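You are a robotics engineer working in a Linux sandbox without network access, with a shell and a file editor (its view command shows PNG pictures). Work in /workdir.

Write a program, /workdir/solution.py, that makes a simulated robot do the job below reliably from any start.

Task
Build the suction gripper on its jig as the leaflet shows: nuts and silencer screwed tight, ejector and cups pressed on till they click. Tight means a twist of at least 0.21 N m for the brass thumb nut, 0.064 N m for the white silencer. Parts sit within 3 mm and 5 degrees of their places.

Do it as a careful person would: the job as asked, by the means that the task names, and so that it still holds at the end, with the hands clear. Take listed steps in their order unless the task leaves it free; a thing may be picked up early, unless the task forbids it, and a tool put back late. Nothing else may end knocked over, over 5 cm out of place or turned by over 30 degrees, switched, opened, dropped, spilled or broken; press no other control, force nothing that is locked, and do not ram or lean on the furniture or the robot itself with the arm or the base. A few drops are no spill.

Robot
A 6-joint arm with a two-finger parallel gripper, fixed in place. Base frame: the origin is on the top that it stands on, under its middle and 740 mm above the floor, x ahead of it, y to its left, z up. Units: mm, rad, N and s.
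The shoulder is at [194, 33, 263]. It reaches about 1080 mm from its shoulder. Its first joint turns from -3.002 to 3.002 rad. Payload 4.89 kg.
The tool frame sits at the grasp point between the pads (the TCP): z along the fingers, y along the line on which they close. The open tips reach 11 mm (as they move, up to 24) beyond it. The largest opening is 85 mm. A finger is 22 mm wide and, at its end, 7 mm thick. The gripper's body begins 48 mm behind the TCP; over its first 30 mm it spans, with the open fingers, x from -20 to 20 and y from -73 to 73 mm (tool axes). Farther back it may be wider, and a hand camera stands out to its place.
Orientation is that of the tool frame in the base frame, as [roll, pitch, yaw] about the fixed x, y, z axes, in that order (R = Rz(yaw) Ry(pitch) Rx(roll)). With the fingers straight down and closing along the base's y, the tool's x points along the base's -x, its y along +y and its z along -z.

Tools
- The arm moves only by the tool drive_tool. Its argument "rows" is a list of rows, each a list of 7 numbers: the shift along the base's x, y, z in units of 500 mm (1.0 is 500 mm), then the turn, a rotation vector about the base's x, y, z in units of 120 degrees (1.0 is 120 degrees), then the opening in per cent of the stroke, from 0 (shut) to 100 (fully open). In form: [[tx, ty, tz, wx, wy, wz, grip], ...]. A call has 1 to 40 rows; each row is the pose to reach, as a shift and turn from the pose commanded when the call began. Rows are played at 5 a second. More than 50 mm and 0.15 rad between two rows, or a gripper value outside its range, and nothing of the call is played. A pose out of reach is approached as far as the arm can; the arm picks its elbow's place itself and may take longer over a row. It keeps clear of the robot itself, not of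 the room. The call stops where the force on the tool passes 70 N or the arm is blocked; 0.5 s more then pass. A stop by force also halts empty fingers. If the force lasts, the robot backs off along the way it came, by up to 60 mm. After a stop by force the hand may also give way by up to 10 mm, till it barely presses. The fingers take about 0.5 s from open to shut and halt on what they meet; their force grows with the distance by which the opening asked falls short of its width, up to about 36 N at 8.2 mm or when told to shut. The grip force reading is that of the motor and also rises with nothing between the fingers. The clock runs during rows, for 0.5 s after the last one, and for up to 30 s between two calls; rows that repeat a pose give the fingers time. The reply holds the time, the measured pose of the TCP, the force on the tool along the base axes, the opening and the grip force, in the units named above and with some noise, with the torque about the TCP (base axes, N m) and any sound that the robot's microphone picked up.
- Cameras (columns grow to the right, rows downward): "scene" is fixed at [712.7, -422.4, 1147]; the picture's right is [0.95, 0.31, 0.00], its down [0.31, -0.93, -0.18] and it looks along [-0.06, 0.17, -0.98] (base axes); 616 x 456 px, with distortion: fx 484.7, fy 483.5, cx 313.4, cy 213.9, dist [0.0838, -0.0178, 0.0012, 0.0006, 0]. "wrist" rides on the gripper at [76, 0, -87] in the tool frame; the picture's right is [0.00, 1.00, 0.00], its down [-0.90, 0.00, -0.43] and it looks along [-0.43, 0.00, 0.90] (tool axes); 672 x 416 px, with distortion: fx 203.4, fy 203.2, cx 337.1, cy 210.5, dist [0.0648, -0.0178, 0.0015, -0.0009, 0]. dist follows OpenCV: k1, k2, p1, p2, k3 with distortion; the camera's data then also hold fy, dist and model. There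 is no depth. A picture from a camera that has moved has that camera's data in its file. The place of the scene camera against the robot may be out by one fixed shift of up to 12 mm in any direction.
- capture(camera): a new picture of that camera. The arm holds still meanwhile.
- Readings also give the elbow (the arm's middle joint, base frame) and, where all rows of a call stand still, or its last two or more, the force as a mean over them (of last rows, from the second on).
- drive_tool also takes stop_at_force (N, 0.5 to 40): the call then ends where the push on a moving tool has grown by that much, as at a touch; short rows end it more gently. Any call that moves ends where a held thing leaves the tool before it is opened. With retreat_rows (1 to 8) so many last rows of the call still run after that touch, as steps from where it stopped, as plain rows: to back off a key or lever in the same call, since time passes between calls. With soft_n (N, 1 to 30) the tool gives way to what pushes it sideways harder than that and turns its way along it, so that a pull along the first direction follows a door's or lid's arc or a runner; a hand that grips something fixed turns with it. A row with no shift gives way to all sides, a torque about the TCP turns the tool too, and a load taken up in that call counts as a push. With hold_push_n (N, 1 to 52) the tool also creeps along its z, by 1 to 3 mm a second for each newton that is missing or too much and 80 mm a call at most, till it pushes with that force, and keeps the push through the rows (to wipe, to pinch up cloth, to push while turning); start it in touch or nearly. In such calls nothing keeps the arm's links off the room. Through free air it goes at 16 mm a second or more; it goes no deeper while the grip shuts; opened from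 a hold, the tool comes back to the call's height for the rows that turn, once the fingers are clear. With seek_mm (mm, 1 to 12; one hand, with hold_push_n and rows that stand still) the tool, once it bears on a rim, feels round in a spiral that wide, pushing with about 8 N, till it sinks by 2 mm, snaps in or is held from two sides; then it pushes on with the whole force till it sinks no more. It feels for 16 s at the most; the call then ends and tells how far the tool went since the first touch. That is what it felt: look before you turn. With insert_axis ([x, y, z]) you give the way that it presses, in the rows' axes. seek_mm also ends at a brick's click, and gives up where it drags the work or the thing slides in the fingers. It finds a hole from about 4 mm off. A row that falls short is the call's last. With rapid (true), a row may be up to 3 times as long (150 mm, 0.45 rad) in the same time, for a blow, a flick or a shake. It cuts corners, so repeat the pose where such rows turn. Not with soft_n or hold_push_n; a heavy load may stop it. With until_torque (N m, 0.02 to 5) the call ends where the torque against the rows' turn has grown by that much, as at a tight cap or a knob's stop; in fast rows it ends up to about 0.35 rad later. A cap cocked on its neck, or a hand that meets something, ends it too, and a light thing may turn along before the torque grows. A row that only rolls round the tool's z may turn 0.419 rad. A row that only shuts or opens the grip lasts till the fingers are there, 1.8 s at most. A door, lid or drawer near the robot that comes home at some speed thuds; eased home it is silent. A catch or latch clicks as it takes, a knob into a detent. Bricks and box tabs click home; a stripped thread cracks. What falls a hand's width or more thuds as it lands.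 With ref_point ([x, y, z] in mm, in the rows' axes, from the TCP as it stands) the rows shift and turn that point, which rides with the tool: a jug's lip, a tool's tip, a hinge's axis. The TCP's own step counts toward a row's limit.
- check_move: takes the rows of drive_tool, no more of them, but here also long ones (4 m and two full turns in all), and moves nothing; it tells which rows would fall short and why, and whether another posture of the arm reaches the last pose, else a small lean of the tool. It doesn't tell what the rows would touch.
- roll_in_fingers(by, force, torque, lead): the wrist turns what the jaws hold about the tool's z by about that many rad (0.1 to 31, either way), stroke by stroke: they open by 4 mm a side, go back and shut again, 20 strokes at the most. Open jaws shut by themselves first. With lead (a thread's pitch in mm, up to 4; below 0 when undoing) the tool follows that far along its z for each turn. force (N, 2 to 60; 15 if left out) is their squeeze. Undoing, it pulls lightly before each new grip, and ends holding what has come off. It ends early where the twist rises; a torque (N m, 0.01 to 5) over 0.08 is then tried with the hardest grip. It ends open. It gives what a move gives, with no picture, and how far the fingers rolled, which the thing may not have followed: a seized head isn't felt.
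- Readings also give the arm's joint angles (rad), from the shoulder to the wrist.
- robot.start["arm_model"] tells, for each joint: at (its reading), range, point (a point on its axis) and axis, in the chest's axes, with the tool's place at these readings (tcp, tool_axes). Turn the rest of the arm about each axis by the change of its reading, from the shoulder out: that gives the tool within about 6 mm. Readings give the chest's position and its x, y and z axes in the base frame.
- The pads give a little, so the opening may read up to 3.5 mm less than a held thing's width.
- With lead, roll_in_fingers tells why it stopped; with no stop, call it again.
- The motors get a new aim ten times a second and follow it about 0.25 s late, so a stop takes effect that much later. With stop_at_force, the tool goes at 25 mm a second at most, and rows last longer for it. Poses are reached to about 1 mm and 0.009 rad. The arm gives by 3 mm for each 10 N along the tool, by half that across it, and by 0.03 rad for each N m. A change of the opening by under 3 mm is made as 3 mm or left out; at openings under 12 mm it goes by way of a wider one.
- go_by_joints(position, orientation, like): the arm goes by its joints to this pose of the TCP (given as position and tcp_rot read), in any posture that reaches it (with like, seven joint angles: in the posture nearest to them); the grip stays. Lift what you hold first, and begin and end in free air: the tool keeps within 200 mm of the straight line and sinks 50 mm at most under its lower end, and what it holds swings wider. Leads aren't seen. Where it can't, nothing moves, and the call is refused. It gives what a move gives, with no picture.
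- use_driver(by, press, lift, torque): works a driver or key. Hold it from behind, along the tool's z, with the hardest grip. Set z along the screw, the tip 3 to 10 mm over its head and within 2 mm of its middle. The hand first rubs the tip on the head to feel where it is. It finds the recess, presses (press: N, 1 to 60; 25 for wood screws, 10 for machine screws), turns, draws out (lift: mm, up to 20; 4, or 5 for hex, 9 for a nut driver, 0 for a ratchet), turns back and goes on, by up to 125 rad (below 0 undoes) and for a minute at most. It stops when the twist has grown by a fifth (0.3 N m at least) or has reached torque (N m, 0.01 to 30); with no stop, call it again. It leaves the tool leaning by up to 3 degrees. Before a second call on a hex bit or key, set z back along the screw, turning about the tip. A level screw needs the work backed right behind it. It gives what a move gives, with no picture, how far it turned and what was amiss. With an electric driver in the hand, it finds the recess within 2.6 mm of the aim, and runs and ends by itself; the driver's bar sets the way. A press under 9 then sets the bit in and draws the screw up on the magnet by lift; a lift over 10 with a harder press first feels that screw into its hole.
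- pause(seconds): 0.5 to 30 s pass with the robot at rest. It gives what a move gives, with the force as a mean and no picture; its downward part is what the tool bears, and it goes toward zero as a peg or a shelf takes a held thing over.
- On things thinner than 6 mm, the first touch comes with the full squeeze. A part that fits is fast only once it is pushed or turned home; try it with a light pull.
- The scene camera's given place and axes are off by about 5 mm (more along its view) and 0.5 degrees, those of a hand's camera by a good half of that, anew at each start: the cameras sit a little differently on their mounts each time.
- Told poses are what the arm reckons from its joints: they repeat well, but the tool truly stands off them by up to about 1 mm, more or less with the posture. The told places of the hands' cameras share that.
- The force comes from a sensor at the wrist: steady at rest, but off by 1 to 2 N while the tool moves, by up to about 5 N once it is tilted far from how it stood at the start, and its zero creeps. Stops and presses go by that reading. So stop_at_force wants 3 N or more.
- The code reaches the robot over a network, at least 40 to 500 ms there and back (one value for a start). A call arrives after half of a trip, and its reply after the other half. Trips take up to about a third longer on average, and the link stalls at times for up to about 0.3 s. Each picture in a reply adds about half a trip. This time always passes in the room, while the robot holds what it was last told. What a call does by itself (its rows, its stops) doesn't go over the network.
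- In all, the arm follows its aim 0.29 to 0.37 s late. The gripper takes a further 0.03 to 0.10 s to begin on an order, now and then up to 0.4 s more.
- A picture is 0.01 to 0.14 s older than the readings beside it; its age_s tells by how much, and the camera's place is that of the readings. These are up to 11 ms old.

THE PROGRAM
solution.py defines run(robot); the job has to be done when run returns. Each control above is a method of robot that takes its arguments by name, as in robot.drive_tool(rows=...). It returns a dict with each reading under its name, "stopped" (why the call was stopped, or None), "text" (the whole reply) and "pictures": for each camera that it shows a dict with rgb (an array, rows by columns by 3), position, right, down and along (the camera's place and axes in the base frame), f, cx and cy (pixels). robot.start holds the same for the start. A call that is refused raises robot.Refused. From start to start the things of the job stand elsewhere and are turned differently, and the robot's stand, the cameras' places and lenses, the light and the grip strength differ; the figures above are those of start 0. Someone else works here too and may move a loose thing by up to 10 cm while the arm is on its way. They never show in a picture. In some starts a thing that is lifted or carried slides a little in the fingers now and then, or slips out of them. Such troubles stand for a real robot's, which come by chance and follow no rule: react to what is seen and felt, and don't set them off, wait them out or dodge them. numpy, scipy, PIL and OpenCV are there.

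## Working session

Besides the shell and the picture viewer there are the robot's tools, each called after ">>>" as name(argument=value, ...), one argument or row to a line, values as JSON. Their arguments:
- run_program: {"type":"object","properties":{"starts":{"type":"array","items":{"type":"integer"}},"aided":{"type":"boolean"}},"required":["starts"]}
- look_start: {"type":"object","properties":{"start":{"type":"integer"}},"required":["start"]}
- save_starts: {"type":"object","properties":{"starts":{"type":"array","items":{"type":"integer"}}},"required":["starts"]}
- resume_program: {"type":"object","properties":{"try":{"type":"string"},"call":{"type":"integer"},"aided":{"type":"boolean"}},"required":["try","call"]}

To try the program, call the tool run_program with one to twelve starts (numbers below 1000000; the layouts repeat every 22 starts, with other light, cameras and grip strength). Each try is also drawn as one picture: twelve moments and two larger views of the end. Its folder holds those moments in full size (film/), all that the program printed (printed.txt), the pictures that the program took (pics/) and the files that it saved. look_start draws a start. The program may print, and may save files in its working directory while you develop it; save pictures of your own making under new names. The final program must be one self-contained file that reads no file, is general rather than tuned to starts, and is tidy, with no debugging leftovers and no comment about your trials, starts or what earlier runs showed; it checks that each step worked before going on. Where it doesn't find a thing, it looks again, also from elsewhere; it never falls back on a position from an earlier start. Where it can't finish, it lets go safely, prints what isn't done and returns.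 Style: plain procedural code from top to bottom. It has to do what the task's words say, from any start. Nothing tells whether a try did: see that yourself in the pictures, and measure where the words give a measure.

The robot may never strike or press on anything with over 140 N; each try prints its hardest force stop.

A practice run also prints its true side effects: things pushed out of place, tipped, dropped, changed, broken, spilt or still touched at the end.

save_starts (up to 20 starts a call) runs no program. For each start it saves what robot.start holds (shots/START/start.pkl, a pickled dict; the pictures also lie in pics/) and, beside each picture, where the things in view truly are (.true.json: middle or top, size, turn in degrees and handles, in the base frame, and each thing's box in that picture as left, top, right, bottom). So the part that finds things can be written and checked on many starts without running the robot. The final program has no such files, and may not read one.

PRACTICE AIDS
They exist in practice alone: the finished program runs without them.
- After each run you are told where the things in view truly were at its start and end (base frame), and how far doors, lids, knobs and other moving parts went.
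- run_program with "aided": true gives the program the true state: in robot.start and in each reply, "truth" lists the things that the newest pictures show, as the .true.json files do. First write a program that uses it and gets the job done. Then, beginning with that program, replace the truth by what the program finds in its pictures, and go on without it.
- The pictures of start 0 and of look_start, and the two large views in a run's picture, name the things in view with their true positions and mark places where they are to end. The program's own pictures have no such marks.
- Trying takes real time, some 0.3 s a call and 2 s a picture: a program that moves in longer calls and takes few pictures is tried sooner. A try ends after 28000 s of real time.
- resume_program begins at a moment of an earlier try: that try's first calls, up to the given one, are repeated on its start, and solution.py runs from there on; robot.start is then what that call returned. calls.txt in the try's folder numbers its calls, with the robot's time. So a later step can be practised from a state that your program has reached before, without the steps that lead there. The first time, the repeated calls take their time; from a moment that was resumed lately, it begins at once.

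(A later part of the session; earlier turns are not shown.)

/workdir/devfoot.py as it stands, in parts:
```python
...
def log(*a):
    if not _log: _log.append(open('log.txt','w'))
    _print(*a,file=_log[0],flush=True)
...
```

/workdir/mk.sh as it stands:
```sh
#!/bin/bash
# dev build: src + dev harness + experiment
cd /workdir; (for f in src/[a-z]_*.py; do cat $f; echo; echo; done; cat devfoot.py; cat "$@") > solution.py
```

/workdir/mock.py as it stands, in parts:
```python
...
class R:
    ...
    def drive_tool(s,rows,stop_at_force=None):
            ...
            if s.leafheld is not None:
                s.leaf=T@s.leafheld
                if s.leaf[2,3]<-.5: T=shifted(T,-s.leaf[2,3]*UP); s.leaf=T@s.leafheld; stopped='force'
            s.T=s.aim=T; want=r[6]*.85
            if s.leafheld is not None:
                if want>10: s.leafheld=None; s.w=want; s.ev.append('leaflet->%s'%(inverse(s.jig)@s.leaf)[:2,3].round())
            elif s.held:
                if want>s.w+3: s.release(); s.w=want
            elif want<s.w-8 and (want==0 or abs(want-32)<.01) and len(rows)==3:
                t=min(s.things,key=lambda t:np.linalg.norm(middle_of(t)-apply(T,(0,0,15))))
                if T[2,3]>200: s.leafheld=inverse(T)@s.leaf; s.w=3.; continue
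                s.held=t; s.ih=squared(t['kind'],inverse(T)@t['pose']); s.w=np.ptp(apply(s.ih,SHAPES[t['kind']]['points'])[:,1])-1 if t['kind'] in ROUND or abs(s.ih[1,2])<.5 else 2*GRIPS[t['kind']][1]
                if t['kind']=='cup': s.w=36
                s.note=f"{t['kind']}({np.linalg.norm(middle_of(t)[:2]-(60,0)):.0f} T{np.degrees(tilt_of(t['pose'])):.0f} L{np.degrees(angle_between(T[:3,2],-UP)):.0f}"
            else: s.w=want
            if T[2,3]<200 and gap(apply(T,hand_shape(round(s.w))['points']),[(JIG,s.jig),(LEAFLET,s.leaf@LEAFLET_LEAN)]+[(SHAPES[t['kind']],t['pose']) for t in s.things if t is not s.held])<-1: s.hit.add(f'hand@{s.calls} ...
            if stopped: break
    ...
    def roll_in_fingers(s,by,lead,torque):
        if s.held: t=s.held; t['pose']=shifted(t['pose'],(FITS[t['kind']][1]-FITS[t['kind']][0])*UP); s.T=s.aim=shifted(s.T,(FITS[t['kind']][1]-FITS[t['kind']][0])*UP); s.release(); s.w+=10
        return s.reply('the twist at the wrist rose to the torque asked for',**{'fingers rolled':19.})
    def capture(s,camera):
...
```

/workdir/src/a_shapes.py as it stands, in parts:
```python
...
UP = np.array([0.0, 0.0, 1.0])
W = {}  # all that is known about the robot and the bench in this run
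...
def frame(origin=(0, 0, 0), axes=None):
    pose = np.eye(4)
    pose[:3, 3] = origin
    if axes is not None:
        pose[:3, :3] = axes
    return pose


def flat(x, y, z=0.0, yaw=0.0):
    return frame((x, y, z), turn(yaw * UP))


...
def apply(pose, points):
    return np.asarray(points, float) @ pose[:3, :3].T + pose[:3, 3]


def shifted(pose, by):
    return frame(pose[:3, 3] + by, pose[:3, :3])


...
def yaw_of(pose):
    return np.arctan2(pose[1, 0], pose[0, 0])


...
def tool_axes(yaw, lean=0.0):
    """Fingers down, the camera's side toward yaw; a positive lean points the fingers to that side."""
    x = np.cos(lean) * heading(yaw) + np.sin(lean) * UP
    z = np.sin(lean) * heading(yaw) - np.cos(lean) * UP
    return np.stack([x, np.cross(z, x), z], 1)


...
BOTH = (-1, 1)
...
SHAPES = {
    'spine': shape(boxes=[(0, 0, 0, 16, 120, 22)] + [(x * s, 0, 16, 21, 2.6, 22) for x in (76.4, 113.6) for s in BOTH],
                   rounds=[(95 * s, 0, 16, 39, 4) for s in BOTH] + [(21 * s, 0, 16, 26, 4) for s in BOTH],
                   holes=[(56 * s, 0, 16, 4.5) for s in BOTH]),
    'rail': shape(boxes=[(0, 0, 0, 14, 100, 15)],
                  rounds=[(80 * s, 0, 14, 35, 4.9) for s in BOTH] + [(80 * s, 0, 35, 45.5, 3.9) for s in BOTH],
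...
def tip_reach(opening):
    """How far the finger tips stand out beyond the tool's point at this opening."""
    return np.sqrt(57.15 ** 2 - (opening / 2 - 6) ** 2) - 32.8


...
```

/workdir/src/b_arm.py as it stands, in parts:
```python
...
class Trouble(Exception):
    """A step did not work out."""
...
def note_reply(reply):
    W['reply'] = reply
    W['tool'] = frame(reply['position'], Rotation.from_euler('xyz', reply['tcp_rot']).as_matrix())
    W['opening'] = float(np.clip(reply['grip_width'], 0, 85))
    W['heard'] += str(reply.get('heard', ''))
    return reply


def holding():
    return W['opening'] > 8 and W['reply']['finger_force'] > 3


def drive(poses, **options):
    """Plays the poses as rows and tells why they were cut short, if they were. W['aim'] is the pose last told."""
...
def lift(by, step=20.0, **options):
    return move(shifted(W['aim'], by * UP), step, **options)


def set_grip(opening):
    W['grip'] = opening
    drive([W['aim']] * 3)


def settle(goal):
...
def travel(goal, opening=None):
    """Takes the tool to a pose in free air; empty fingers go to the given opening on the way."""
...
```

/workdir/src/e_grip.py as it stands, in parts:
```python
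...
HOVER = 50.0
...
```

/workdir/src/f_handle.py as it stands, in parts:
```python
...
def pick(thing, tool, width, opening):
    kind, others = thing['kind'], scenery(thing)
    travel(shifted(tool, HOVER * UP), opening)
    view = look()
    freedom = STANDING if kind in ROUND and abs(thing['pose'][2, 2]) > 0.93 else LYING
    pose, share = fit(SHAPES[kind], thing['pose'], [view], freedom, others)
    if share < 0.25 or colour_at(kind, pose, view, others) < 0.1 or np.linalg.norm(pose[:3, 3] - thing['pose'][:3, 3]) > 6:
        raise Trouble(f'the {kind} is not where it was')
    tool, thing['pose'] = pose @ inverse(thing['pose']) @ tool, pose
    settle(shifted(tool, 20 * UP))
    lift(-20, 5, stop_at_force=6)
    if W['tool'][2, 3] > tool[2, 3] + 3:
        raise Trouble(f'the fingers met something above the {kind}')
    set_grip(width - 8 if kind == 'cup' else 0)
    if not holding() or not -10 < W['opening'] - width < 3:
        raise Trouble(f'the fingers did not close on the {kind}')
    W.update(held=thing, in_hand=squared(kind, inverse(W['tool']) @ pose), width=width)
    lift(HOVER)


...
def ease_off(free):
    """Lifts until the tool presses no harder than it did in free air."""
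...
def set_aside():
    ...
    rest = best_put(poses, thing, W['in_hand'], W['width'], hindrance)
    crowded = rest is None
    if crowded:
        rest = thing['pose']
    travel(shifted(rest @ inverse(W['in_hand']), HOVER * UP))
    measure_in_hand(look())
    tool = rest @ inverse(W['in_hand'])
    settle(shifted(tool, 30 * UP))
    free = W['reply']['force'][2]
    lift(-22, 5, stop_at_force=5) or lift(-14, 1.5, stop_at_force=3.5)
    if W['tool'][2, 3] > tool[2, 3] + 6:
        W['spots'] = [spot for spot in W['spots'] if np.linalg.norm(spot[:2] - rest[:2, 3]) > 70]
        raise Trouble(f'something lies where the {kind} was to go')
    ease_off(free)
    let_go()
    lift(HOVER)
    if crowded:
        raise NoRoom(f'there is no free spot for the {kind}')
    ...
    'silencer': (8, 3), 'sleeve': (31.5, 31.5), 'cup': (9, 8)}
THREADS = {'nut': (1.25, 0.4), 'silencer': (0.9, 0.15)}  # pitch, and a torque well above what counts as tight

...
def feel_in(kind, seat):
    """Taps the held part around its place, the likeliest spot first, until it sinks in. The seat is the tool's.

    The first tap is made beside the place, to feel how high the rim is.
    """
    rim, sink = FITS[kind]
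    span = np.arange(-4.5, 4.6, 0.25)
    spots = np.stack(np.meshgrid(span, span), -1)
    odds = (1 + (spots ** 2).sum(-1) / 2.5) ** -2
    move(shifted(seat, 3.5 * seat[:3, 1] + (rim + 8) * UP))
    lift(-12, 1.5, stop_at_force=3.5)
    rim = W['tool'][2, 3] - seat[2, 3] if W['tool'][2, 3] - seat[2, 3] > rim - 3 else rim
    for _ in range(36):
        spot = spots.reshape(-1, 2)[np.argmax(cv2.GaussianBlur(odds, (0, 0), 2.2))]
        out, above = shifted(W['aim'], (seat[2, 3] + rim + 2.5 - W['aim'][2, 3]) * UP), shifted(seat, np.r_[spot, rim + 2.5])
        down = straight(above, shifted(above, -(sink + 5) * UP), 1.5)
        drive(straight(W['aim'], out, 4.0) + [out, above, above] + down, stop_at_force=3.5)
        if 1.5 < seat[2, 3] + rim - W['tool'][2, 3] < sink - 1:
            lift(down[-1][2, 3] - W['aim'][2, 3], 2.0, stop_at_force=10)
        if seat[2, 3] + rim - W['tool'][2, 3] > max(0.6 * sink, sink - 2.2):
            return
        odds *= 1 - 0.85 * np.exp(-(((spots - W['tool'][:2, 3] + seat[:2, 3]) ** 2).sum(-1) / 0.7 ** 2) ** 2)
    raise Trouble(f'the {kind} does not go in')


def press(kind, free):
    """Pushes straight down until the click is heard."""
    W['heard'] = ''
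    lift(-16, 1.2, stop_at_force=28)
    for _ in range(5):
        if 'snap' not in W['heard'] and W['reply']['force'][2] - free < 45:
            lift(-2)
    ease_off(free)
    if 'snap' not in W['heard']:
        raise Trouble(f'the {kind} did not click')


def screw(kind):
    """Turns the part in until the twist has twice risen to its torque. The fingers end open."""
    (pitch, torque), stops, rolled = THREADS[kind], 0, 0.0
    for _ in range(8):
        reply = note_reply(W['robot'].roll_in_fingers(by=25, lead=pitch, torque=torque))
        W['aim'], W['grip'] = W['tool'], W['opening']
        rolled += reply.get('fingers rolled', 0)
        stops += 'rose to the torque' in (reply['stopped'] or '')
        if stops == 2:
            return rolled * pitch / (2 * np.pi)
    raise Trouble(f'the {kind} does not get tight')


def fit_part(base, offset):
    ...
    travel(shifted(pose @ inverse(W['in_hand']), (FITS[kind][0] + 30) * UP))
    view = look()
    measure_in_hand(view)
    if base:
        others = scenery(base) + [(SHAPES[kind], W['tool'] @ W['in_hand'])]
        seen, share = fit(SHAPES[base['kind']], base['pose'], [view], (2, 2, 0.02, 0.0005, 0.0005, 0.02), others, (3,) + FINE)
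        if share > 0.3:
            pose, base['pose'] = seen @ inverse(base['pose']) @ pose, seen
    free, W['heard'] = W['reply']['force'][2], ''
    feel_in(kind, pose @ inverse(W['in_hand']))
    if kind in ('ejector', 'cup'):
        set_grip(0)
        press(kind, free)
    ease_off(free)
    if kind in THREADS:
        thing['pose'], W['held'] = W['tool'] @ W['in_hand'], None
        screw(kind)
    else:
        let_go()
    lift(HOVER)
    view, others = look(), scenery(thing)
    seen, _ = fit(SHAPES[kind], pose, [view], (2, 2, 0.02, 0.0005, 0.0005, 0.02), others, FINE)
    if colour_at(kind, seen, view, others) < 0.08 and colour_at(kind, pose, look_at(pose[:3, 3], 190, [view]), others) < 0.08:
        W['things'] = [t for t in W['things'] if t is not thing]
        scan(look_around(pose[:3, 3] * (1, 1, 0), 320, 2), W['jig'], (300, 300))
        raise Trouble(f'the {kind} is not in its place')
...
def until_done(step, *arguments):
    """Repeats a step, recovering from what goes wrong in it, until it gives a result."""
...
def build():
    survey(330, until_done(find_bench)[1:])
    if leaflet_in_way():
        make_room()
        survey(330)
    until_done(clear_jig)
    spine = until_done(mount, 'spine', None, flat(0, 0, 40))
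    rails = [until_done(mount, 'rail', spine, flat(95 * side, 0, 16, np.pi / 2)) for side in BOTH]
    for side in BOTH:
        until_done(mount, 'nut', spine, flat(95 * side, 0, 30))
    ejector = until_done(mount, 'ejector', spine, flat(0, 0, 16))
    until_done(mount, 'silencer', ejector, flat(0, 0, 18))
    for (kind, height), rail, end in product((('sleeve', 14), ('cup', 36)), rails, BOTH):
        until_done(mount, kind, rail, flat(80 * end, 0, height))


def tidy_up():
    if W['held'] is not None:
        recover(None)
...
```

```bash
cd /workdir; python3 - <<'EOF'
import re
p='src/f_handle.py'; s=open(p).read()
s=s.replace("""    set_grip(width - 8 if kind == 'cup' else 0)
    if not holding()""","""    set_grip(width - 9 if kind == 'cup' else 0)
    if not holding()""")
s=s.replace("not -10 < W['opening'] - width < 3","not -11 < W['opening'] - width < 3")
s=s.replace("""    odds = (1 + (spots ** 2).sum(-1) / 2.5) ** -2""","""    odds = (1 + (spots ** 2).sum(-1) / 1.8) ** -2""")
s=s.replace("for _ in range(36):\n        spot = spots.reshape(-1, 2)[np.argmax(cv2.GaussianBlur(odds, (0, 0), 2.2))]","for _ in range(40):\n        spot = spots.reshape(-1, 2)[np.argmax(cv2.GaussianBlur(odds, (0, 0), 1.9))]")
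s=s.replace("** 2).sum(-1) / 0.7 ** 2) ** 2)","** 2).sum(-1) / 0.6 ** 2) ** 2)")
s=s.replace('''def screw(kind):
    """Turns the part in until the twist has twice risen to its torque. The fingers end open."""
    (pitch, torque), stops, rolled = THREADS[kind], 0, 0.0
    for _ in range(8):
        reply = note_reply(W['robot'].roll_in_fingers(by=25, lead=pitch, torque=torque))
        W['aim'], W['grip'] = W['tool'], W['opening']
        rolled += reply.get('fingers rolled', 0)
        stops += 'rose to the torque' in (reply['stopped'] or '')
        if stops == 2:
            return rolled * pitch / (2 * np.pi)
    raise Trouble(f'the {kind} does not get tight')
''','''def press_again(thing):
    """Pushes a part that may have come unlatched home again, with the finger tips on its top."""
    opening = 36 if thing['kind'] == 'ejector' else 0
    top = apply(thing['pose'], (0, 0, 2 * SHAPES[thing['kind']]['half'][2] + tip_reach(opening) + 15))
    tools = [frame(top, tool_axes(yaw_of(thing['pose']) + side * np.pi / 2)) for side in BOTH]
    travel(shifted(min(tools, key=wrist_cost), HOVER * UP), opening)
    lift(-HOVER)
    lift(-30, 1.5, stop_at_force=28)
    lift(HOVER)
    return True


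def roll(by, **options):
    reply = note_reply(W['robot'].roll_in_fingers(by=by, **options))
    W['aim'], W['grip'] = W['tool'], W['opening']
    return abs(reply.get('fingers rolled', 0)), 'rose to the torque' in (reply['stopped'] or '')


def screw(thing):
    """Turns the held part in until the twist has twice risen to its torque. One that jams early is taken off again."""
    (pitch, length, torque), stops, depth = THREADS[thing['kind']], 0, 0.0
    thing['pose'], W['held'] = W['tool'] @ W['in_hand'], None
    for _ in range(7):
        rolled, tight = roll(25, lead=pitch, torque=torque)
        depth, stops = depth + rolled * pitch / (2 * np.pi), stops + tight
        if stops == 2:
            break
    if stops == 2 and depth > 0.6 * length:
        return depth
    for _ in range(3 * (stops == 2)):
        roll(-20, lead=-pitch, torque=2 * torque)
        if holding():
            W.update(held=thing, grip=0)
            break
    raise Trouble(f"the {thing['kind']} does not screw in")
''')
s=s.replace("""THREADS = {'nut': (1.25, 0.4), 'silencer': (0.9, 0.15)}  # pitch, and a torque well above what counts as tight""",
"""THREADS = {'nut': (1.25, 7.5, 0.4), 'silencer': (0.9, 2.7, 0.15)}  # pitch, length, and a torque well above what counts as tight""")
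s=s.replace("""        thing['pose'], W['held'] = W['tool'] @ W['in_hand'], None
        screw(kind)
""","""        screw(thing)
""")
s=s.replace("    free, W['heard'] = W['reply']['force'][2], ''\n","    free = W['reply']['force'][2]\n")
s=s.replace('''    W['heard'] = ''
    lift(-16, 1.2, stop_at_force=28)
    for _ in range(5):
        if 'snap' not in W['heard'] and W['reply']['force'][2] - free < 45:
            lift(-2)
    ease_off(free)
    if 'snap' not in W['heard']:
''','''    clicks = W['heard'].count('snap')
    lift(-16, 1.2, stop_at_force=28)
    for _ in range(5):
        if W['heard'].count('snap') == clicks and W['reply']['force'][2] - free < 45:
            lift(-2)
    ease_off(free)
    if W['heard'].count('snap') == clicks:
''')
s=s.replace("""        until_done(mount, kind, rail, flat(80 * end, 0, height))
""","""        until_done(mount, kind, rail, flat(80 * end, 0, height))
    for thing in W['things']:
        if 'pop' in W['heard'] and thing['placed'] and thing['kind'] in ('ejector', 'cup'):
            until_done(press_again, thing)
""")
open(p,'w').write(s)
p='src/b_arm.py'; s=open(p).read()
s=s.replace("""    W['grip'] = opening
    drive([W['aim']] * 3)
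""","""    W['grip'] = opening
    if drive([W['aim']] * 3):
        drive([W['aim']] * 4)
""")
open(p,'w').write(s)
s=open('mock.py').read().replace("abs(want-32)<.01","abs(want-31)<.01").replace("**{'fingers rolled':19.}","**{'fingers rolled':19.}")
open('mock.py','w').write(s)
EOF
grep -n "roll_in\|roll_ " runs/025_start11/log.txt | cut -c1-330; OMP_NUM_THREADS=1 timeout 300 python3 mock.py 1 2>&1 | tail -10
```

```text
264:      #203 roll_ 0 [25, 1.25, 0.4] t396.5 p[594.9, -359.7, 101.9] F[-0.8, -0.1, -0.3] w44.1/0.1 fingers rolled: 19.722 strokes: 7
265:      #204 roll_ 0 [25, 1.25, 0.4] t460.2 p[595.4, -360.5, 98.5] F[-0.3, -0.5, 0.2] w42.0/0.1 fingers rolled: 15.708 strokes: 6
266:      #205 roll_ 0 [25, 1.25, 0.4] t485.4 p[595.2, -360.5, 97.7] F[-0.9, -0.2, -0.4] w42.0/0.0 fingers rolled: 2.409 strokes: 3 stopped: the twist at the wrist rose to the torque asked for
267:      #206 roll_ 0 [25, 1.25, 0.4] t498.0 p[595.2, -360.5, 97.7] F[-0.5, -0.6, -0.4] w42.0/0.1 fingers rolled: 0.0 strokes: 2 stopped: the twist at the wrist rose to the torque asked for
300:      #229 roll_ 0 [25, 1.25, 0.4] t593.0 p[404.6, -359.3, 101.4] F[-0.3, 0.0, -0.3] w44.1/0.3 fingers rolled: 18.675 strokes: 7
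301:      #230 roll_ 0 [25, 1.25, 0.4] t656.7 p[405.1, -359.7, 98.1] F[-0.3, 0.0, 0.2] w42.0/0.0 fingers rolled: 15.708 strokes: 6
302:      #231 roll_ 0 [25, 1.25, 0.4] t690.7 p[404.5, -359.3, 97.2] F[-0.8, 0.0, 0.2] w42.0/0.1 fingers rolled: 3.491 strokes: 4 stopped: the twist at the wrist rose to the torque asked for
303:      #232 roll_ 0 [25, 1.25, 0.4] t702.5 p[404.7, -359.1, 97.1] F[-0.7, 0.3, -0.7] w42.0/0.1 fingers rolled: 0.0 strokes: 2 stopped: the twist at the wrist rose to the torque asked for
437:      #334 roll_ 0 [25, 0.9, 0.15] t926.0 p[499.2, -359.6, 110.1] F[-0.7, -0.1, 0.2] w31.9/0.1 fingers rolled: 18.675 strokes: 7
438:      #335 roll_ 0 [25, 0.9, 0.15] t946.0 p[499.3, -359.4, 110.0] F[-0.7, 0.1, -0.2] w31.9/0.1 fingers rolled: 0.14 strokes: 2 stopped: the twist at the wrist rose to the torque asked for
439:      #336 roll_ 0 [25, 0.9, 0.15] t957.8 p[499.3, -359.4, 110.2] F[-1.2, 0.1, 0.2] w32.3/0.0 fingers rolled: 0.0 strokes: 2 stopped: the twist at the wrist rose to the torque asked for
1 36s 471 123 2408  leaflet->[284. 223.] nut(538 T0 L0->T0 L0) sleeve(584 T0 L0->T0 L0) silencer(752 T90 L34->T0 L56) sleeve(1043 T0 L34->T0 L34) cup(972 T0 L11->T0 L11) leaflet->[-36. 223.] [The gripper is built.]
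```

```bash
cd /workdir; ./mk.sh /dev/null
```

```text
(no output)
```

>>> run_program(
  starts=[45,51,57],
  aided=true,
)

```text
start 45: the program ran to its end; ended at 2189 s after 1019 calls; force stops 0; side effects: none; picture: runs/026_start45/film.png
truly, at the start (base frame, mm): gripper spine middle [258.0, -500.0, 20.0], turned -179.0 degrees; black cup rail middle [339.0, -270.0, 23.0], turned -43.0 degrees; yellow buffer sleeve middle [483.0, -402.0, 21.0], turned -8.0 degrees; yellow buffer sleeve middle [451.0, -203.0, 11.0], turned 21.0 degrees; black cup rail middle [198.0, -290.0, 23.0], turned -5.0 degrees; yellow buffer sleeve middle [993.0, -466.0, 11.0], turned 135.0 degrees; yellow buffer sleeve middle [685.0, -234.0, 11.0], turned 65.0 degrees; brass thumb nut middle [419.0, -401.0, 18.0], turned 118.0 degrees; blue suction cup middle [678.0, -299.0, 25.0], turned -34.0 degrees; blue suction cup middle [849.0, -225.0, 17.0], turned -77.0 degrees; brass thumb nut middle [784.0, -554.0, 8.0], turned -131.0 degrees; blue suction cup middle [989.0, -287.0, 17.0], turned 144.0 degrees; blue suction cup middle [780.0, -385.0, 25.0], turned -32.0 degrees; red vacuum ejector middle [479.0, -561.0, 13.0], turned 3.0 degrees; white silencer middle [768.0, -253.0, 11.0], turned -29.0 degrees; leaflet middle [472.0, -41.0, 133.0], turned -5.0 degrees
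truly, at the end (base frame, mm): gripper spine middle [500.0, -360.0, 60.0], turned 180.0 degrees; black cup rail middle [405.0, -360.0, 79.0], turned 0.0 degrees; yellow buffer sleeve middle [405.0, -280.0, 81.0], turned -7.0 degrees; yellow buffer sleeve middle [405.0, -440.0, 81.0], turned 6.0 degrees; black cup rail middle [594.0, -360.0, 79.0], turned 0.0 degrees; yellow buffer sleeve middle [595.0, -280.0, 81.0], turned -179.0 degrees; yellow buffer sleeve middle [594.0, -440.0, 81.0], turned 51.0 degrees; brass thumb nut middle [595.0, -360.0, 78.0], turned 84.0 degrees; blue suction cup middle [405.0, -440.0, 109.0], turned -64.0 degrees; blue suction cup middle [405.0, -280.0, 109.0], turned -108.0 degrees; brass thumb nut middle [405.0, -360.0, 78.0], turned 172.0 degrees; blue suction cup middle [594.0, -440.0, 109.0], turned 113.0 degrees; blue suction cup middle [595.0, -280.0, 109.0], turned -31.0 degrees; red vacuum ejector middle [500.0, -360.0, 69.0], turned 0.0 degrees; white silencer middle [500.0, -360.0, 91.0], turned -55.0 degrees; leaflet middle [460.0, -39.0, 133.0], turned -5.0 degrees
Trying again: the nut has left the fingers.
Trying again: the fingers did not close on the nut.
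Trying again: the nut has left the fingers.
The gripper is built.

start 51: the program ran to its end; ended at 2210 s after 884 calls; force stops 0; side effects: none; picture: runs/026_start51/film.png
truly, at the start (base frame, mm): gripper spine middle [366.0, -319.0, 20.0], turned -7.0 degrees; black cup rail middle [406.0, -109.0, 23.0], turned -161.0 degrees; yellow buffer sleeve middle [814.0, -347.0, 11.0], turned -67.0 degrees; yellow buffer sleeve middle [878.0, -367.0, 11.0], turned 130.0 degrees; black cup rail middle [308.0, -128.0, 23.0], turned 8.0 degrees; yellow buffer sleeve middle [680.0, -354.0, 11.0], turned 92.0 degrees; yellow buffer sleeve middle [752.0, -254.0, 10.0], turned 105.0 degrees; brass thumb nut middle [626.0, -311.0, 8.0], turned 137.0 degrees; blue suction cup middle [764.0, -207.0, 24.0], turned 61.0 degrees; blue suction cup middle [823.0, -19.0, 17.0], turned -47.0 degrees; brass thumb nut middle [886.0, -155.0, 16.0], turned 145.0 degrees; blue suction cup middle [654.0, -116.0, 27.0], turned -113.0 degrees; blue suction cup middle [1008.0, -255.0, 25.0], turned 56.0 degrees; red vacuum ejector middle [204.0, -85.0, 13.0], turned 25.0 degrees; white silencer middle [1079.0, 4.0, 11.0], turned 58.0 degrees; leaflet middle [578.0, 152.0, 133.0], turned 5.0 degrees
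truly, at the end (base frame, mm): gripper spine middle [600.0, -160.0, 60.0], turned 0.0 degrees; black cup rail middle [694.0, -160.0, 79.0], turned -180.0 degrees; yellow buffer sleeve middle [694.0, -240.0, 81.0], turned -67.0 degrees; yellow buffer sleeve middle [695.0, -80.0, 81.0], turned 144.0 degrees; black cup rail middle [504.0, -160.0, 79.0], turned 0.0 degrees; yellow buffer sleeve middle [504.0, -80.0, 81.0], turned -155.0 degrees; brass thumb nut middle [695.0, -160.0, 78.0], turned 119.0 degrees; blue suction cup middle [709.0, -342.0, 17.0], turned 124.0 degrees; blue suction cup middle [504.0, -240.0, 109.0], turned -77.0 degrees; brass thumb nut middle [505.0, -160.0, 78.0], turned 69.0 degrees; blue suction cup middle [694.0, -80.0, 109.0], turned -113.0 degrees; blue suction cup middle [694.0, -240.0, 109.0], turned 55.0 degrees; red vacuum ejector middle [600.0, -160.0, 69.0], turned -180.0 degrees; white silencer middle [600.0, -160.0, 91.0], turned 16.0 degrees; parts board middle [905.0, -200.0, 10.0], turned 0.0 degrees
Trying again: the cup does not go in.
Trying again: the cup is not where it was.
Trying again: the fingers did not close on the cup.
Trying again: the cup is not where it was.
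Trying again: the cup has left the fingers.
Trying again: the fingers did not close on the cup.
Trying again: the fingers did not close on the cup.
Trying again: the fingers did not close on the cup.
Trying again: the fingers did not close on the cup.
Giving up: the fingers did not close on the cup.
Not fitted: 1 x cup.

start 57: the program ran to its end; ended at 1011 s after 418 calls; force stops 0; side effects: none; picture: runs/026_start57/film.png
truly, at the start (base frame, mm): gripper spine middle [381.0, -267.0, 20.0], turned -17.0 degrees; black cup rail middle [456.0, -51.0, 23.0], turned -2.0 degrees; yellow buffer sleeve middle [614.0, -319.0, 11.0], turned -19.0 degrees; yellow buffer sleeve middle [723.0, -70.0, 21.0], turned -116.0 degrees; black cup rail middle [366.0, -70.0, 23.0], turned 171.0 degrees; yellow buffer sleeve middle [928.0, -304.0, 11.0], turned -177.0 degrees; yellow buffer sleeve middle [723.0, -154.0, 21.0], turned 28.0 degrees; brass thumb nut middle [869.0, -306.0, 8.0], turned 84.0 degrees; blue suction cup middle [826.0, -105.0, 25.0], turned 128.0 degrees; blue suction cup middle [703.0, -295.0, 17.0], turned 136.0 degrees; brass thumb nut middle [1077.0, -216.0, 16.0], turned -98.0 degrees; blue suction cup middle [934.0, -4.0, 17.0], turned -31.0 degrees; blue suction cup middle [818.0, 39.0, 17.0], turned 41.0 degrees; red vacuum ejector middle [277.0, -115.0, 13.0], turned -14.0 degrees; white silencer middle [1101.0, -132.0, 12.0], turned 80.0 degrees
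truly, at the end (base frame, mm): gripper spine middle [650.0, -110.0, 60.0], turned 0.0 degrees; black cup rail middle [554.0, -110.0, 79.0], turned -1.0 degrees; yellow buffer sleeve middle [614.0, -319.0, 11.0], turned -19.0 degrees; yellow buffer sleeve middle [771.0, -290.0, 11.0], turned -117.0 degrees; black cup rail middle [745.0, -110.0, 79.0], turned 180.0 degrees; yellow buffer sleeve middle [928.0, -304.0, 11.0], turned -177.0 degrees; yellow buffer sleeve middle [651.0, -258.0, 11.0], turned 28.0 degrees; brass thumb nut middle [555.0, -110.0, 78.0], turned 51.0 degrees; blue suction cup middle [826.0, -105.0, 25.0], turned 128.0 degrees; blue suction cup middle [703.0, -295.0, 17.0], turned 136.0 degrees; blue suction cup middle [934.0, -4.0, 17.0], turned -31.0 degrees; red vacuum ejector middle [650.0, -110.0, 69.0], turned -180.0 degrees; white silencer middle [1101.0, -132.0, 12.0], turned 80.0 degrees; parts board middle [955.0, -150.0, 10.0], turned 0.0 degrees
Trying again: the fingers met something above the silencer.
Trying again: the fingers met something above the silencer.
Trying again: the fingers met something above the silencer.
Trying again: the fingers met something above the silencer.
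Trying again: the fingers met something above the silencer.
Trying again: the fingers met something above the silencer.
Trying again: the fingers met something above the silencer.
Giving up: the fingers met something above the silencer.
Not fitted: 1 x silencer, 4 x sleeve, 4 x cup.
```

```bash
cd /workdir; cat > sm.sh <<'EOF'
#!/bin/bash
# short summary of a run's log
grep -v "^      #" runs/$1/log.txt | grep -v "^  colour\|^  picked\|^  feel" | sed 's/ tool \[.*ax/ tool ax/; s/  */ /g' | cut -c1-${2:-170}
EOF
chmod +x sm.sh; tail -qn1 runs/026*/log.txt; ./sm.sh 026_start45 | head -120
```

```text
real 2297.789839744568
real 2396.0974357128143
real 1059.8626432418823
== find_bench call 0 t0 real 0
 calibrate True [ 499.6 -360.2 0. ] y0.2 ax[0. 0. 1.] eye [ 2.64 -1.17 1.72] [-0.1 0.64 -0.5 ]
 leaflet True [ 473.3 -156.5 0. ] y-2.8 ax[0. 0. 1.] -> [ 462. -138.6 0.7] y-4.5 ax[-0. 0. 1.]
 scan: sleeve[ 450 -203 11] T0 0.82=0.91*0.77 err[-1.1 -0.3 -0.1] T0 | rail[ 338 -270 22] T0 0.80=0.86*0.70 err[-0.8 -0.3 -1. ] T0 | sleeve[ 684 -233 11] T0 0.79=0.89*0.7
== carry_leaflet call 44 t96.7 real 97
 leaflet True [ 462. -138.6 0.7] y-4.5 ax[-0. 0. 1.] -> [ 464.5 -138.8 0.2] y-4.5 ax[-0. -0. 1.]
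 leaflet True [ 782.3 -137.5 0. ] y-4.5 ax[0. 0. 1.] -> [ 799.7 -137.4 -0.4] y-4.2 ax[ 0. -0. 1.]
 leaflet True [ 799.7 -137.4 -0.4] y-4.2 ax[ 0. -0. 1.] -> [ 792.5 -135.9 0. ] y-4.2 ax[ 0. -0.01 1. ]
 leaflet True [ 781.3 -137.9 0. ] y-4.7 ax[0. 0. 1.] -> [ 790.2 -137.2 -0.4] y-4.4 ax[ 0. -0. 1.]
 scan: rail[ 198 -291 23] T0 0.78=0.84*0.69 err[-0.5 -0.8 0.2] T0 | sleeve[ 684 -233 11] T0 0.76=0.89*0.71 err[-1.3 0.8 -0.2] T0 | sleeve[ 993 -466 11] T0 0.76=0.86*0.74 
== clear_jig call 100 t203.6 real 184
 scan: sleeve[ 483 -402 21] T0 0.83=0.90*0.80 err[ 0. 0.4 -0.4] T0 | nut[ 419 -402 18] T0 0.73=0.78*0.81 err[-0.3 -0.7 -0.2] T0
 pick sleeve[ 483 -402 21] T0 0.83=0.90*0.80 err[ 0. 0.4 -0.4] T0 tool ax[ 0. -0. -1.] open 33
 in_hand moved [-0.6 0.1 0. ] [ 0. -0. 0.] err[-0.4 0.3 -0. ] T0
 let go sleeve [ 591. -540.1 -0.2] y-0.0 ax[ 0. -0.01 1. ] tool ax [-0. 0. -1.]
 scan: nut[ 419 -401 18] T0 0.70=0.80*0.73 err[ 0.1 -0.4 -0.3] T0
 pick nut[ 419 -401 18] T0 0.70=0.80*0.73 err[ 0.1 -0.4 -0.3] T0 tool ax[-0. -0. -1.] open 42
!! Trying again: the nut has left the fingers.
 scan: sleeve[ 450 -203 11] T0 0.79=0.87*0.78 err[-0.9 0.2 -0. ] T0 | ejector[ 480 -561 13] T0 0.77=0.76*0.82 err[ 0.7 -0. 0.1] T0 | sleeve[ 592 -540 11] T0 0.77=0.84*0.7
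== mount spine call 144 t300.5 real 267
 scan: spine[ 258 -500 19] T0 0.67=0.79*0.60 err[-0.3 -0.2 -0.5] T0
 pick spine[ 258 -500 19] T0 0.67=0.79*0.60 err[-0.3 -0.2 -0.5] T0 tool ax[ 0. -0. -1.] open 56
 in_hand moved [ 0.3 0.1 -0. ] [-0. -0.1 -0.1] err[ 0.2 -0.5 0.3] T0
 in after 16 calls at [1. 0.8 0.1]
 let go spine [ 500.6 -359.4 40.1] y0.2 ax[0. 0. 1.] tool ax [ 0.01 -0. -1. ]
== mount rail call 181 t379.7 real 337
 scan: rail[ 339 -270 23] T0 0.83=0.86*0.74 err[-0.2 -0.3 -0.5] T0
 pick rail[ 339 -270 23] T0 0.83=0.86*0.74 err[-0.2 -0.3 -0.5] T0 tool ax[ 0. -0. -1.] open 42
 in_hand moved [-0.6 -0.3 -0. ] [ 0.1 -0.1 -0.2] err[-0.4 0.7 -0.2] T0
 in after 3 calls at [-0. -0.5 -0.2]
 let go rail [ 404.8 -360.1 55.8] y90.3 ax[ 0. -0. 1.] tool ax [-0. -0. -1.]
== mount rail call 206 t422.1 real 372
 scan: rail[ 198 -290 22] T0 0.75=0.85*0.64 err[-0.3 0.1 -0.6] T0
 pick rail[ 198 -290 22] T0 0.75=0.85*0.64 err[-0.3 0.1 -0.6] T0 tool ax[-0. 0. -1.] open 42
 in_hand moved [ 0. -0.3 2.5] [ 0. -0.3 -0.2] err[-0.3 0.2 -0.1] T0
 in after 3 calls at [-0.1 -0. 0.5]
 let go rail [ 594.3 -359.6 56.4] y89.8 ax[-0. -0. 1.] tool ax [ 0. 0. -1.]
== mount nut call 230 t467.2 real 411
 scan: nut[ 784 -555 8] T0 0.65=0.71*0.78 err[-0.2 -0.5 -0.2] T0
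 pick nut[ 784 -555 8] T0 0.65=0.71*0.78 err[-0.2 -0.5 -0.2] T0 tool ax[-0. 0. -1.] open 42
 in_hand moved [-0.4 -0. 0. ] [ 0. -0. 0.] err[ 0.2 0.3 -0.1] T1
 in after 3 calls at [-0.4 0.2 7.5]
 screwed 7.5
== mount nut call 256 t667.4 real 622
 scan: 
 scan: ejector[ 480 -560 13] T0 0.78=0.75*0.84 err[0.9 0.5 0. ] T0 | nut[ 307 -410 8] T180 0.37=0.44*0.75 err[-0.2 0.4 0. ] T180
 scan: nut[ 307 -409 8] T180 0.45=0.51*0.81 err[-0. 0.6 -0.3] T180
 pick nut[ 307 -409 8] T180 0.45=0.51*0.81 err[-0. 0.6 -0.3] T180 tool ax[ 0. 0. -1.] open 42
!! Trying again: the fingers did not close on the nut.
 scan: nut[ 348 -368 8] T180 0.38=0.45*0.76 err[-0.5 0.5 -0.3] T180
 pick nut[ 348 -368 8] T180 0.38=0.45*0.76 err[-0.5 0.5 -0.3] T180 tool ax[ 0. -0. -1.] open 42
 in_hand moved [ 0.2 -0.1 -0. ] [-0. -0. 0.] err[-0.3 0.3 -0.1] T180
 let go nut [ 259.3 -361.4 15.6] y-0.6 ax[ 0. -0. -1.] tool ax [ 0. -0. -1.]
 scan: nut[ 260 -361 8] T180 0.41=0.47*0.80 err[-0.3 -0.4 -0.2] T180
 pick nut[ 260 -361 8] T180 0.41=0.47*0.80 err[-0.3 -0.4 -0.2] T180 tool ax[-0. 0. -1.] open 42
 in_hand moved [-0.6 0. 0. ] [ 0. -0. 0.] err[-0.1 -0.2 -0.2] T180
 let go nut [ 260.3 -361.4 15.6] y-0.0 ax[ 0. -0. -1.] tool ax [ 0. 0. -1.]
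 scan: nut[ 260 -361 8] T180 0.41=0.47*0.80 
 pick nut[ 260 -361 8] T180 0.41=0.47*0.80 tool ax[-0. 0. -1.] open 42
 in_hand moved [-0.1 -0. -0. ] [-0. -0. 0.] err[-0. 0.3 -0.3] T180
 let go nut [ 259.6 -361. 15.5] y0.1 ax[ 0. -0. -1.] tool ax [ 0. -0. -1.]
 scan: nut[ 259 -361 8] T180 0.41=0.47*0.81 err[-0.7 -0.2 -0.4] T180
 pick nut[ 259 -361 8] T180 0.41=0.47*0.81 err[-0.7 -0.2 -0.4] T180 tool ax[-0. -0. -1.] open 42
 in_hand moved [-0.1 -0.1 0. ] [-0. 0. -0.] err[ 0.3 -0.2 -0.2] T180
 let go nut [ 259.4 -361.6 15.6] y0.1 ax[-0. 0. -1.] tool ax [-0. 0. -1.]
 scan: nut[ 259 -361 8] T180 0.42=0.47*0.81 err[ 0.1 -0.2 -0.3] T180
 pick nut[ 259 -361 8] T180 0.42=0.47*0.81 err[ 0.1 -0.2 -0.3] T180 tool ax[ 0. -0. -1.] open 42
 in_hand moved [-0. -0.1 -0. ] [-0. -0. 0.] err[ 0.2 -0.2 -0.1] T180
 let go nut [ 259.3 -360.8 15.7] y-0.1 ax[ 0. -0. -1.] tool ax [ 0. -0. -1.]
 scan: nut[ 259 -361 8] T180 0.41=0.47*0.79 err[-0.8 -0. -0.4] T180
 pick nut[ 259 -361 8] T180 0.41=0.47*0.79 err[-0.8 -0. -0.4] T180 tool ax[ 0. 0. -1.] open 42
 in_hand moved [-0. -0.1 0. ] [-0. 0. -0.] err[-0.5 -0.1 -0.2] T180
 let go nut [ 259.7 -361.3 15.5] y0.1 ax[ 0. 0. -1.] tool ax [ 0. 0. -1.]
 scan: nut[ 260 -361 8] T180 0.41=0.47*0.82 err[-0.5 -0.3 -0.2] T180
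 pick nut[ 260 -361 8] T180 0.41=0.47*0.82 err[-0.5 -0.3 -0.2] T180 tool ax[-0. 0. -1.] open 42
 in_hand moved [-0.4 -0.2 -0. ] [-0. -0. -0.] err[-0.4 -0. -0.5] T180
 let go nut [ 259.8 -361.4 15.7] y0.1 ax[-0. 0. -1.] tool ax [-0. 0. -1.]
 scan: nut[ 260 -361 8] T180 0.39=0.44*0.79 
 pick nut[ 260 -361 8] T180 0.39=0.44*0.79 tool ax[-0. 0. -1.] open 42
 in_hand moved [ 0.4 -0.1 0. ] [-0. 0. -0.] err[-0.2 0.3 0.1] T180
 let go nut [ 259.5 -361. 15.7] y-0.0 ax[-0. 0. -1.] tool ax [-0. 0. -1.]
 scan: nut[ 260 -361 8] T180 0.40=0.46*0.80 err[-0.4 0. -0.3] T180
 pick nut[ 260 -361 8] T180 0.40=0.46*0.80 err[-0.4 0. -0.3] T180 tool ax[-0. 0. -1.] open 42
 in_hand moved [-0.1 -0.1 -0. ] [-0. -0. -0.] err[-0.2 0.2 -0.4] T180
 let go nut [ 259.3 -360.9 15.6] y-0.0 ax[ 0. 0. -1.] tool ax [-0. 0. -1.]
 scan: nut[ 259 -361 8] T180 0.40=0.47*0.79 err[-0.1 0.2 -0.3] T180
 pick nut[ 259 -361 8] T180 0.40=0.47*0.79 err[-0.1 0.2 -0.3] T180 tool ax[ 0. 0. -1.] open 42
 in_hand moved [0.1 0. 0. ] [0. 0. 0.] err[ 0.3 0. -0.7] T180
 let go nut [ 259.8 -361.6 15.9] y0.2 ax[ 0. 0. -1.] tool ax [ 0. 0.01 -1. ]
 scan: nut[ 259 -361 8] T180 0.40=0.45*0.80 
 pick nut[ 259 -361 8] T180 0.40=0.45*0.80 tool ax[-0. 0. -1.] open 42
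 in_hand moved [-0.5 -0.2 -0. ] [-0. -0. -0.] err[-0.4 -0.2 -0.3] T180
 let go nut [ 259.8 -360.7 16. ] y0.2 ax[ 0. -0. -1.] tool ax [ 0. -0. -1.]
 scan: nut[ 260 -361 8] T180 0.41=0.47*0.80 err[-0.4 0.4 -0.2] T180
 pick nut[ 260 -361 8] T180 0.41=0.47*0.80 err[-0.4 0.4 -0.2] T180 tool ax[-0. 0. -1.] open 42
 in_hand moved [ 0.3 -0.2 0. ] [-0. -0. -0.] err[-0.4 -0.3 0.1] T180
 let go nut [ 259.8 -361.2 15.8] y0.1 ax[ 0.01 -0. -1. ] tool ax [ 0.01 0. -1. ]
 scan: nut[ 260 -361 8] T180 0.40=0.46*0.81 err[-0.4 -0.4 -0.3] T180
 pick nut[ 260 -361 8] T180 0.40=0.46*0.81 err[-0.4 -0.4 -0.3] T180 tool ax[-0. 0. -1.] open 42
 in_hand moved [-0.1 -0.1 -0. ] [-0. -0. -0.] err[-0.4 0.2 0.1] T180
 let go nut [ 259.3 -361.2 15.8] y0.1 ax[-0. 0. -1.] tool ax [-0. 0. -1.]
 scan: nut[ 259 -361 8] T180 0.39=0.45*0.78 err[-1. 0. -0.3] T180
 pick nut[ 259 -361 8] T180 0.39=0.45*0.78 err[-1. 0. -0.3] T180 tool ax[ 0. -0. -1.] open 42
 in_hand moved [ 0.3 -0.1 0. ] [ 0. -0. -0.] err[ 0. -0.1 -0.6] T180
 let go nut [ 259.3 -360.9 15.4] y-0.1 ax[ 0. -0. -1.] tool ax [ 0. -0. -1.]
 scan: nut[ 259 -361 8] T180 0.41=0.46*0.81 
 pick nut[ 259 -361 8] T180 0.41=0.46*0.81 tool ax[-0. 0. -1.] open 42
 in_hand moved [-0.2 -0. -0. ] [-0. -0. 0.] err[ 0. 0.1 -0.8] T180
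 let go nut [ 259.2 -361.6 15.7] y0.1 ax[ 0. -0. -1.] tool ax [-0. -0. -1.]
 scan: nut[ 259 -362 8] T180 0.41=0.46*0.81 err[ 0.1 0.4 -0.2] T180
 pick nut[ 259 -362 8] T180 0.41=0.46*0.81 err[ 0.1 0.4 -0.2] T180 tool ax[-0. -0. -1.] open 42
!! Trying again: the nut has left the fingers.
 scan: sleeve[ 450 -202 11] T0 0.78=0.86*0.77 err[-1.2 0.8 -0. ] T0 | nut[ 274 -367 8] T0 0.76=0.80*0.82 err[-0.4 0.1 0. ] T0 | ejector[ 475 -575 13] T0 0.23=0.28*0.57 er
 scan: nut[ 274 -367 8] T0 0.76=0.85*0.77 err[-0.3 0.1 -0.4] T0
 pick nut[ 274 -367 8] T0 0.76=0.85*0.77 err[-0.3 0.1 -0.4] T0 tool ax[ 0. 0. -1.] open 42
 in_hand moved [-0.5 -0. -0. ] [ 0. -0. -0.] err[-0.5 0.4 0.1] T1
 in after 3 calls at [ 0.5 -0.2 7. ]
 screwed 7.6
== mount ejector call 669 t1484.0 real 1530
 scan: ejector[ 479 -561 12] T0 0.86=0.86*0.80 err[ 0.2 0. -0.6] T0
```

View /workdir/runs/026_start45/film.png

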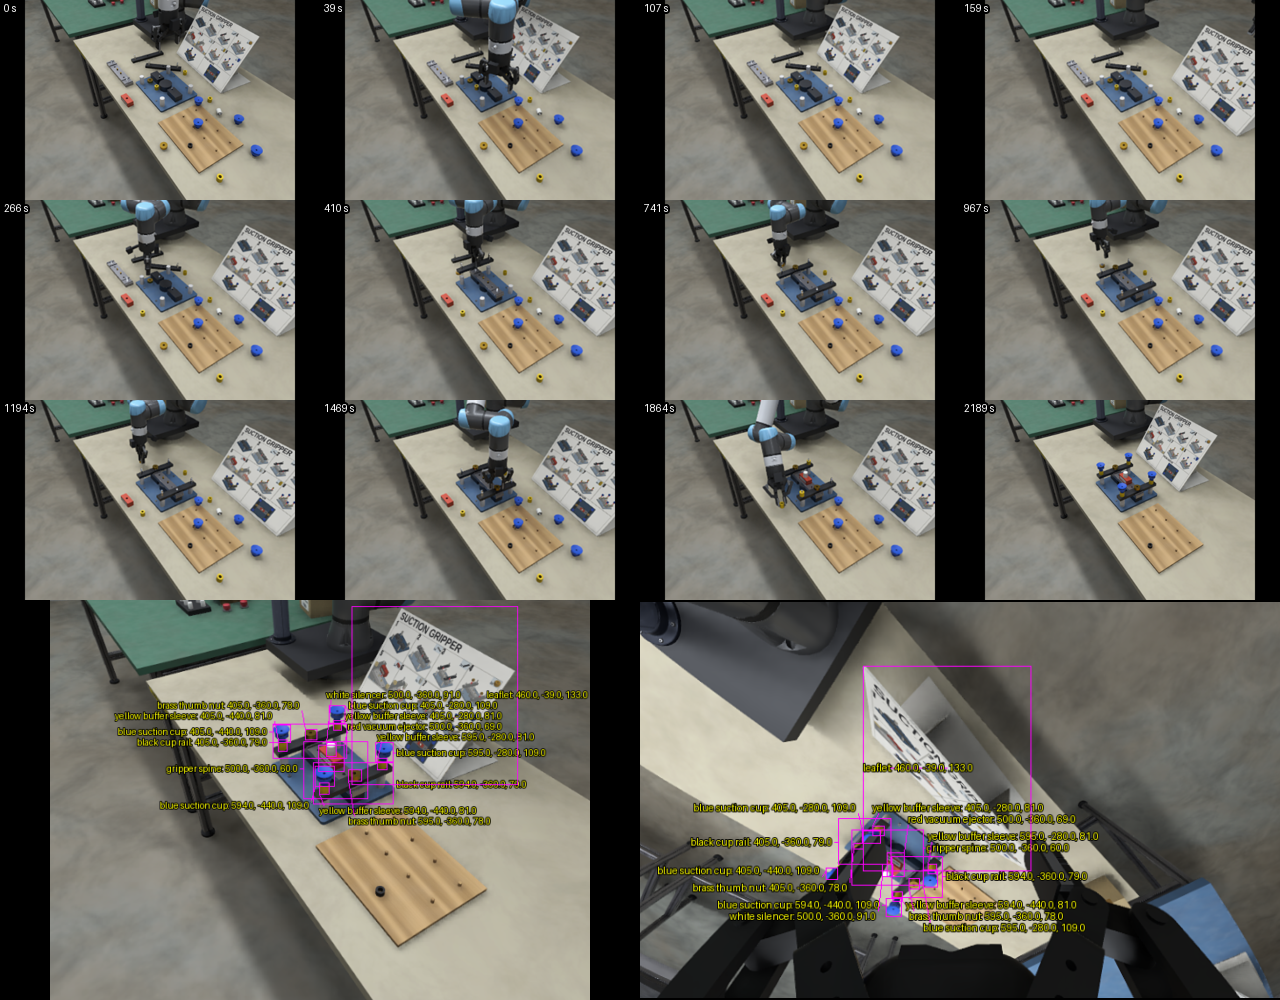

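```bash
cd /workdir; L=runs/026_start45/log.txt; grep -B9 -A1 '^!! Trying' $L | grep -v capture | cut -c1-200 | sed 's/      #/#/'; grep -i "heard" $L | cut -c1-150 | sed 's/      #/#/'
```

```text
#129 drive 7  t278.6 p[418.8, -401.5, 87.5] F[0.0, -0.3, -0.1] w42.1/0.1
#130 drive 1  t279.8 p[418.8, -401.4, 87.6] F[-0.2, -0.2, 0.0] w42.1/0.2
  colour nut 0.76 [ 419.  -401.6    9.6] y-0.9 ax[-0. -0.  1.] err[ 0.  -0.6 -0.4] T0
#132 drive 1  t281.5 p[418.4, -401.0, 57.5] F[0.2, -0.5, 0.0] w42.1/0.0
#133 drive 1  t282.6 p[419.0, -401.6, 57.4] F[0.3, -0.6, 0.0] w42.1/0.0
#134 drive 4 [6] t284.4 p[419.2, -401.7, 37.6] F[0.2, -0.4, 0.1] w42.1/0.0
#135 drive 3  t286.1 p[419.2, -401.8, 38.0] F[0.1, -0.5, 0.3] w27.7/38.4
#136 drive 3  t287.6 p[419.2, -401.8, 88.0] F[0.5, -0.7, -0.9] w27.7/1.7
!! Trying again: the nut has left the fingers.
#137 drive 3  t289.4 p[419.3, -401.8, 88.0] F[0.5, -1.1, -0.6] w35.9/0.1
--
  scan: nut[ 307 -409    8] T180 0.45=0.51*0.81 err[-0.   0.6 -0.3] T180
  pick nut[ 307 -409    8] T180 0.45=0.51*0.81 err[-0.   0.6 -0.3] T180 tool [ 307.  -409.4   25.3] y110.0 ax[ 0.  0. -1.] open 42
#275 drive 3  t702.7 p[306.8, -409.3, 74.8] F[0.3, -0.8, 0.0] w42.1/0.1
#276 drive 1  t703.9 p[306.8, -409.1, 74.7] F[0.0, -0.7, -0.1] w42.1/0.0
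  colour nut 0.50 [ 307.  -409.4   15.6] y0.1 ax[ 0.  0. -1.] err[-0.   0.6 -0.4] T180
#278 drive 1  t705.5 p[306.8, -409.7, 45.1] F[-0.3, -0.7, -0.3] w42.1/0.1
#279 drive 4 [6] t707.2 p[307.1, -409.0, 24.7] F[-0.2, -0.6, -0.1] w42.1/0.1
#280 drive 3  t708.9 p[307.1, -409.1, 25.1] F[-0.1, -0.6, -0.3] w0.0/30.9
!! Trying again: the fingers did not close on the nut.
#281 drive 3  t710.7 p[307.1, -409.1, 25.1] F[-0.3, -0.6, -0.1] w35.9/0.1
--
#629 drive 1  t1252.2 p[259.0, -361.0, 75.6] F[-0.5, -0.8, 0.3] w42.1/0.1
  colour nut 0.49 [ 259.  -361.6   15.7] y0.0 ax[-0.  0. -1.] err[-0.   0.4 -0.3] T180
#631 drive 1  t1253.9 p[259.2, -361.0, 45.2] F[-0.3, -0.9, 0.2] w42.1/0.1
#632 drive 1  t1255.0 p[258.5, -361.9, 45.2] F[-0.2, -0.5, 0.2] w42.1/0.1
#633 drive 1  t1256.1 p[258.6, -361.8, 45.3] F[0.0, -0.3, 0.4] w42.1/0.1
#634 drive 4 [6] t1257.9 p[258.9, -362.0, 26.0] F[-0.4, -0.7, 0.9] w42.1/0.0
#635 drive 3  t1259.6 p[258.9, -361.9, 26.1] F[-0.4, -0.3, 1.1] w29.2/38.7
#636 drive 3  t1261.3 p[259.1, -361.2, 76.0] F[-0.3, -0.8, 0.0] w0.0/29.2 stopped in row 3: the held thing left the tool
!! Trying again: the nut has left the fingers.
#637 drive 3  t1263.1 p[259.1, -361.3, 76.0] F[-0.3, -0.8, -0.1] w35.9/0.0
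#690 drive 14 [28] t1524.0 p[500.4, -360.0, 86.3] F[-0.7, -0.2, 1.6] w30.0/38.5 heard: snap stopped in row 13: FORCE
#889 drive 14 [28] t1957.1 p[404.3, -439.5, 128.3] F[-1.3, 0.7, 1.1] w38.6/38.1 heard: snap stopped in row 13: FORCE
#914 drive 14 [28] t2002.8 p[405.6, -279.3, 128.0] F[-1.7, -1.0, 1.6] w38.6/38.5 heard: snap stopped in row 12: FORCE
#967 drive 14 [28] t2096.1 p[593.5, -440.3, 128.7] F[-2.3, 0.0, 1.2] w38.2/37.3 heard: snap stopped in row 14: FORCE
#997 drive 14 [28] t2145.5 p[595.0, -279.6, 128.2] F[-0.8, -0.4, 2.4] w38.6/38.4 heard: snap stopped in row 13: FORCE
```

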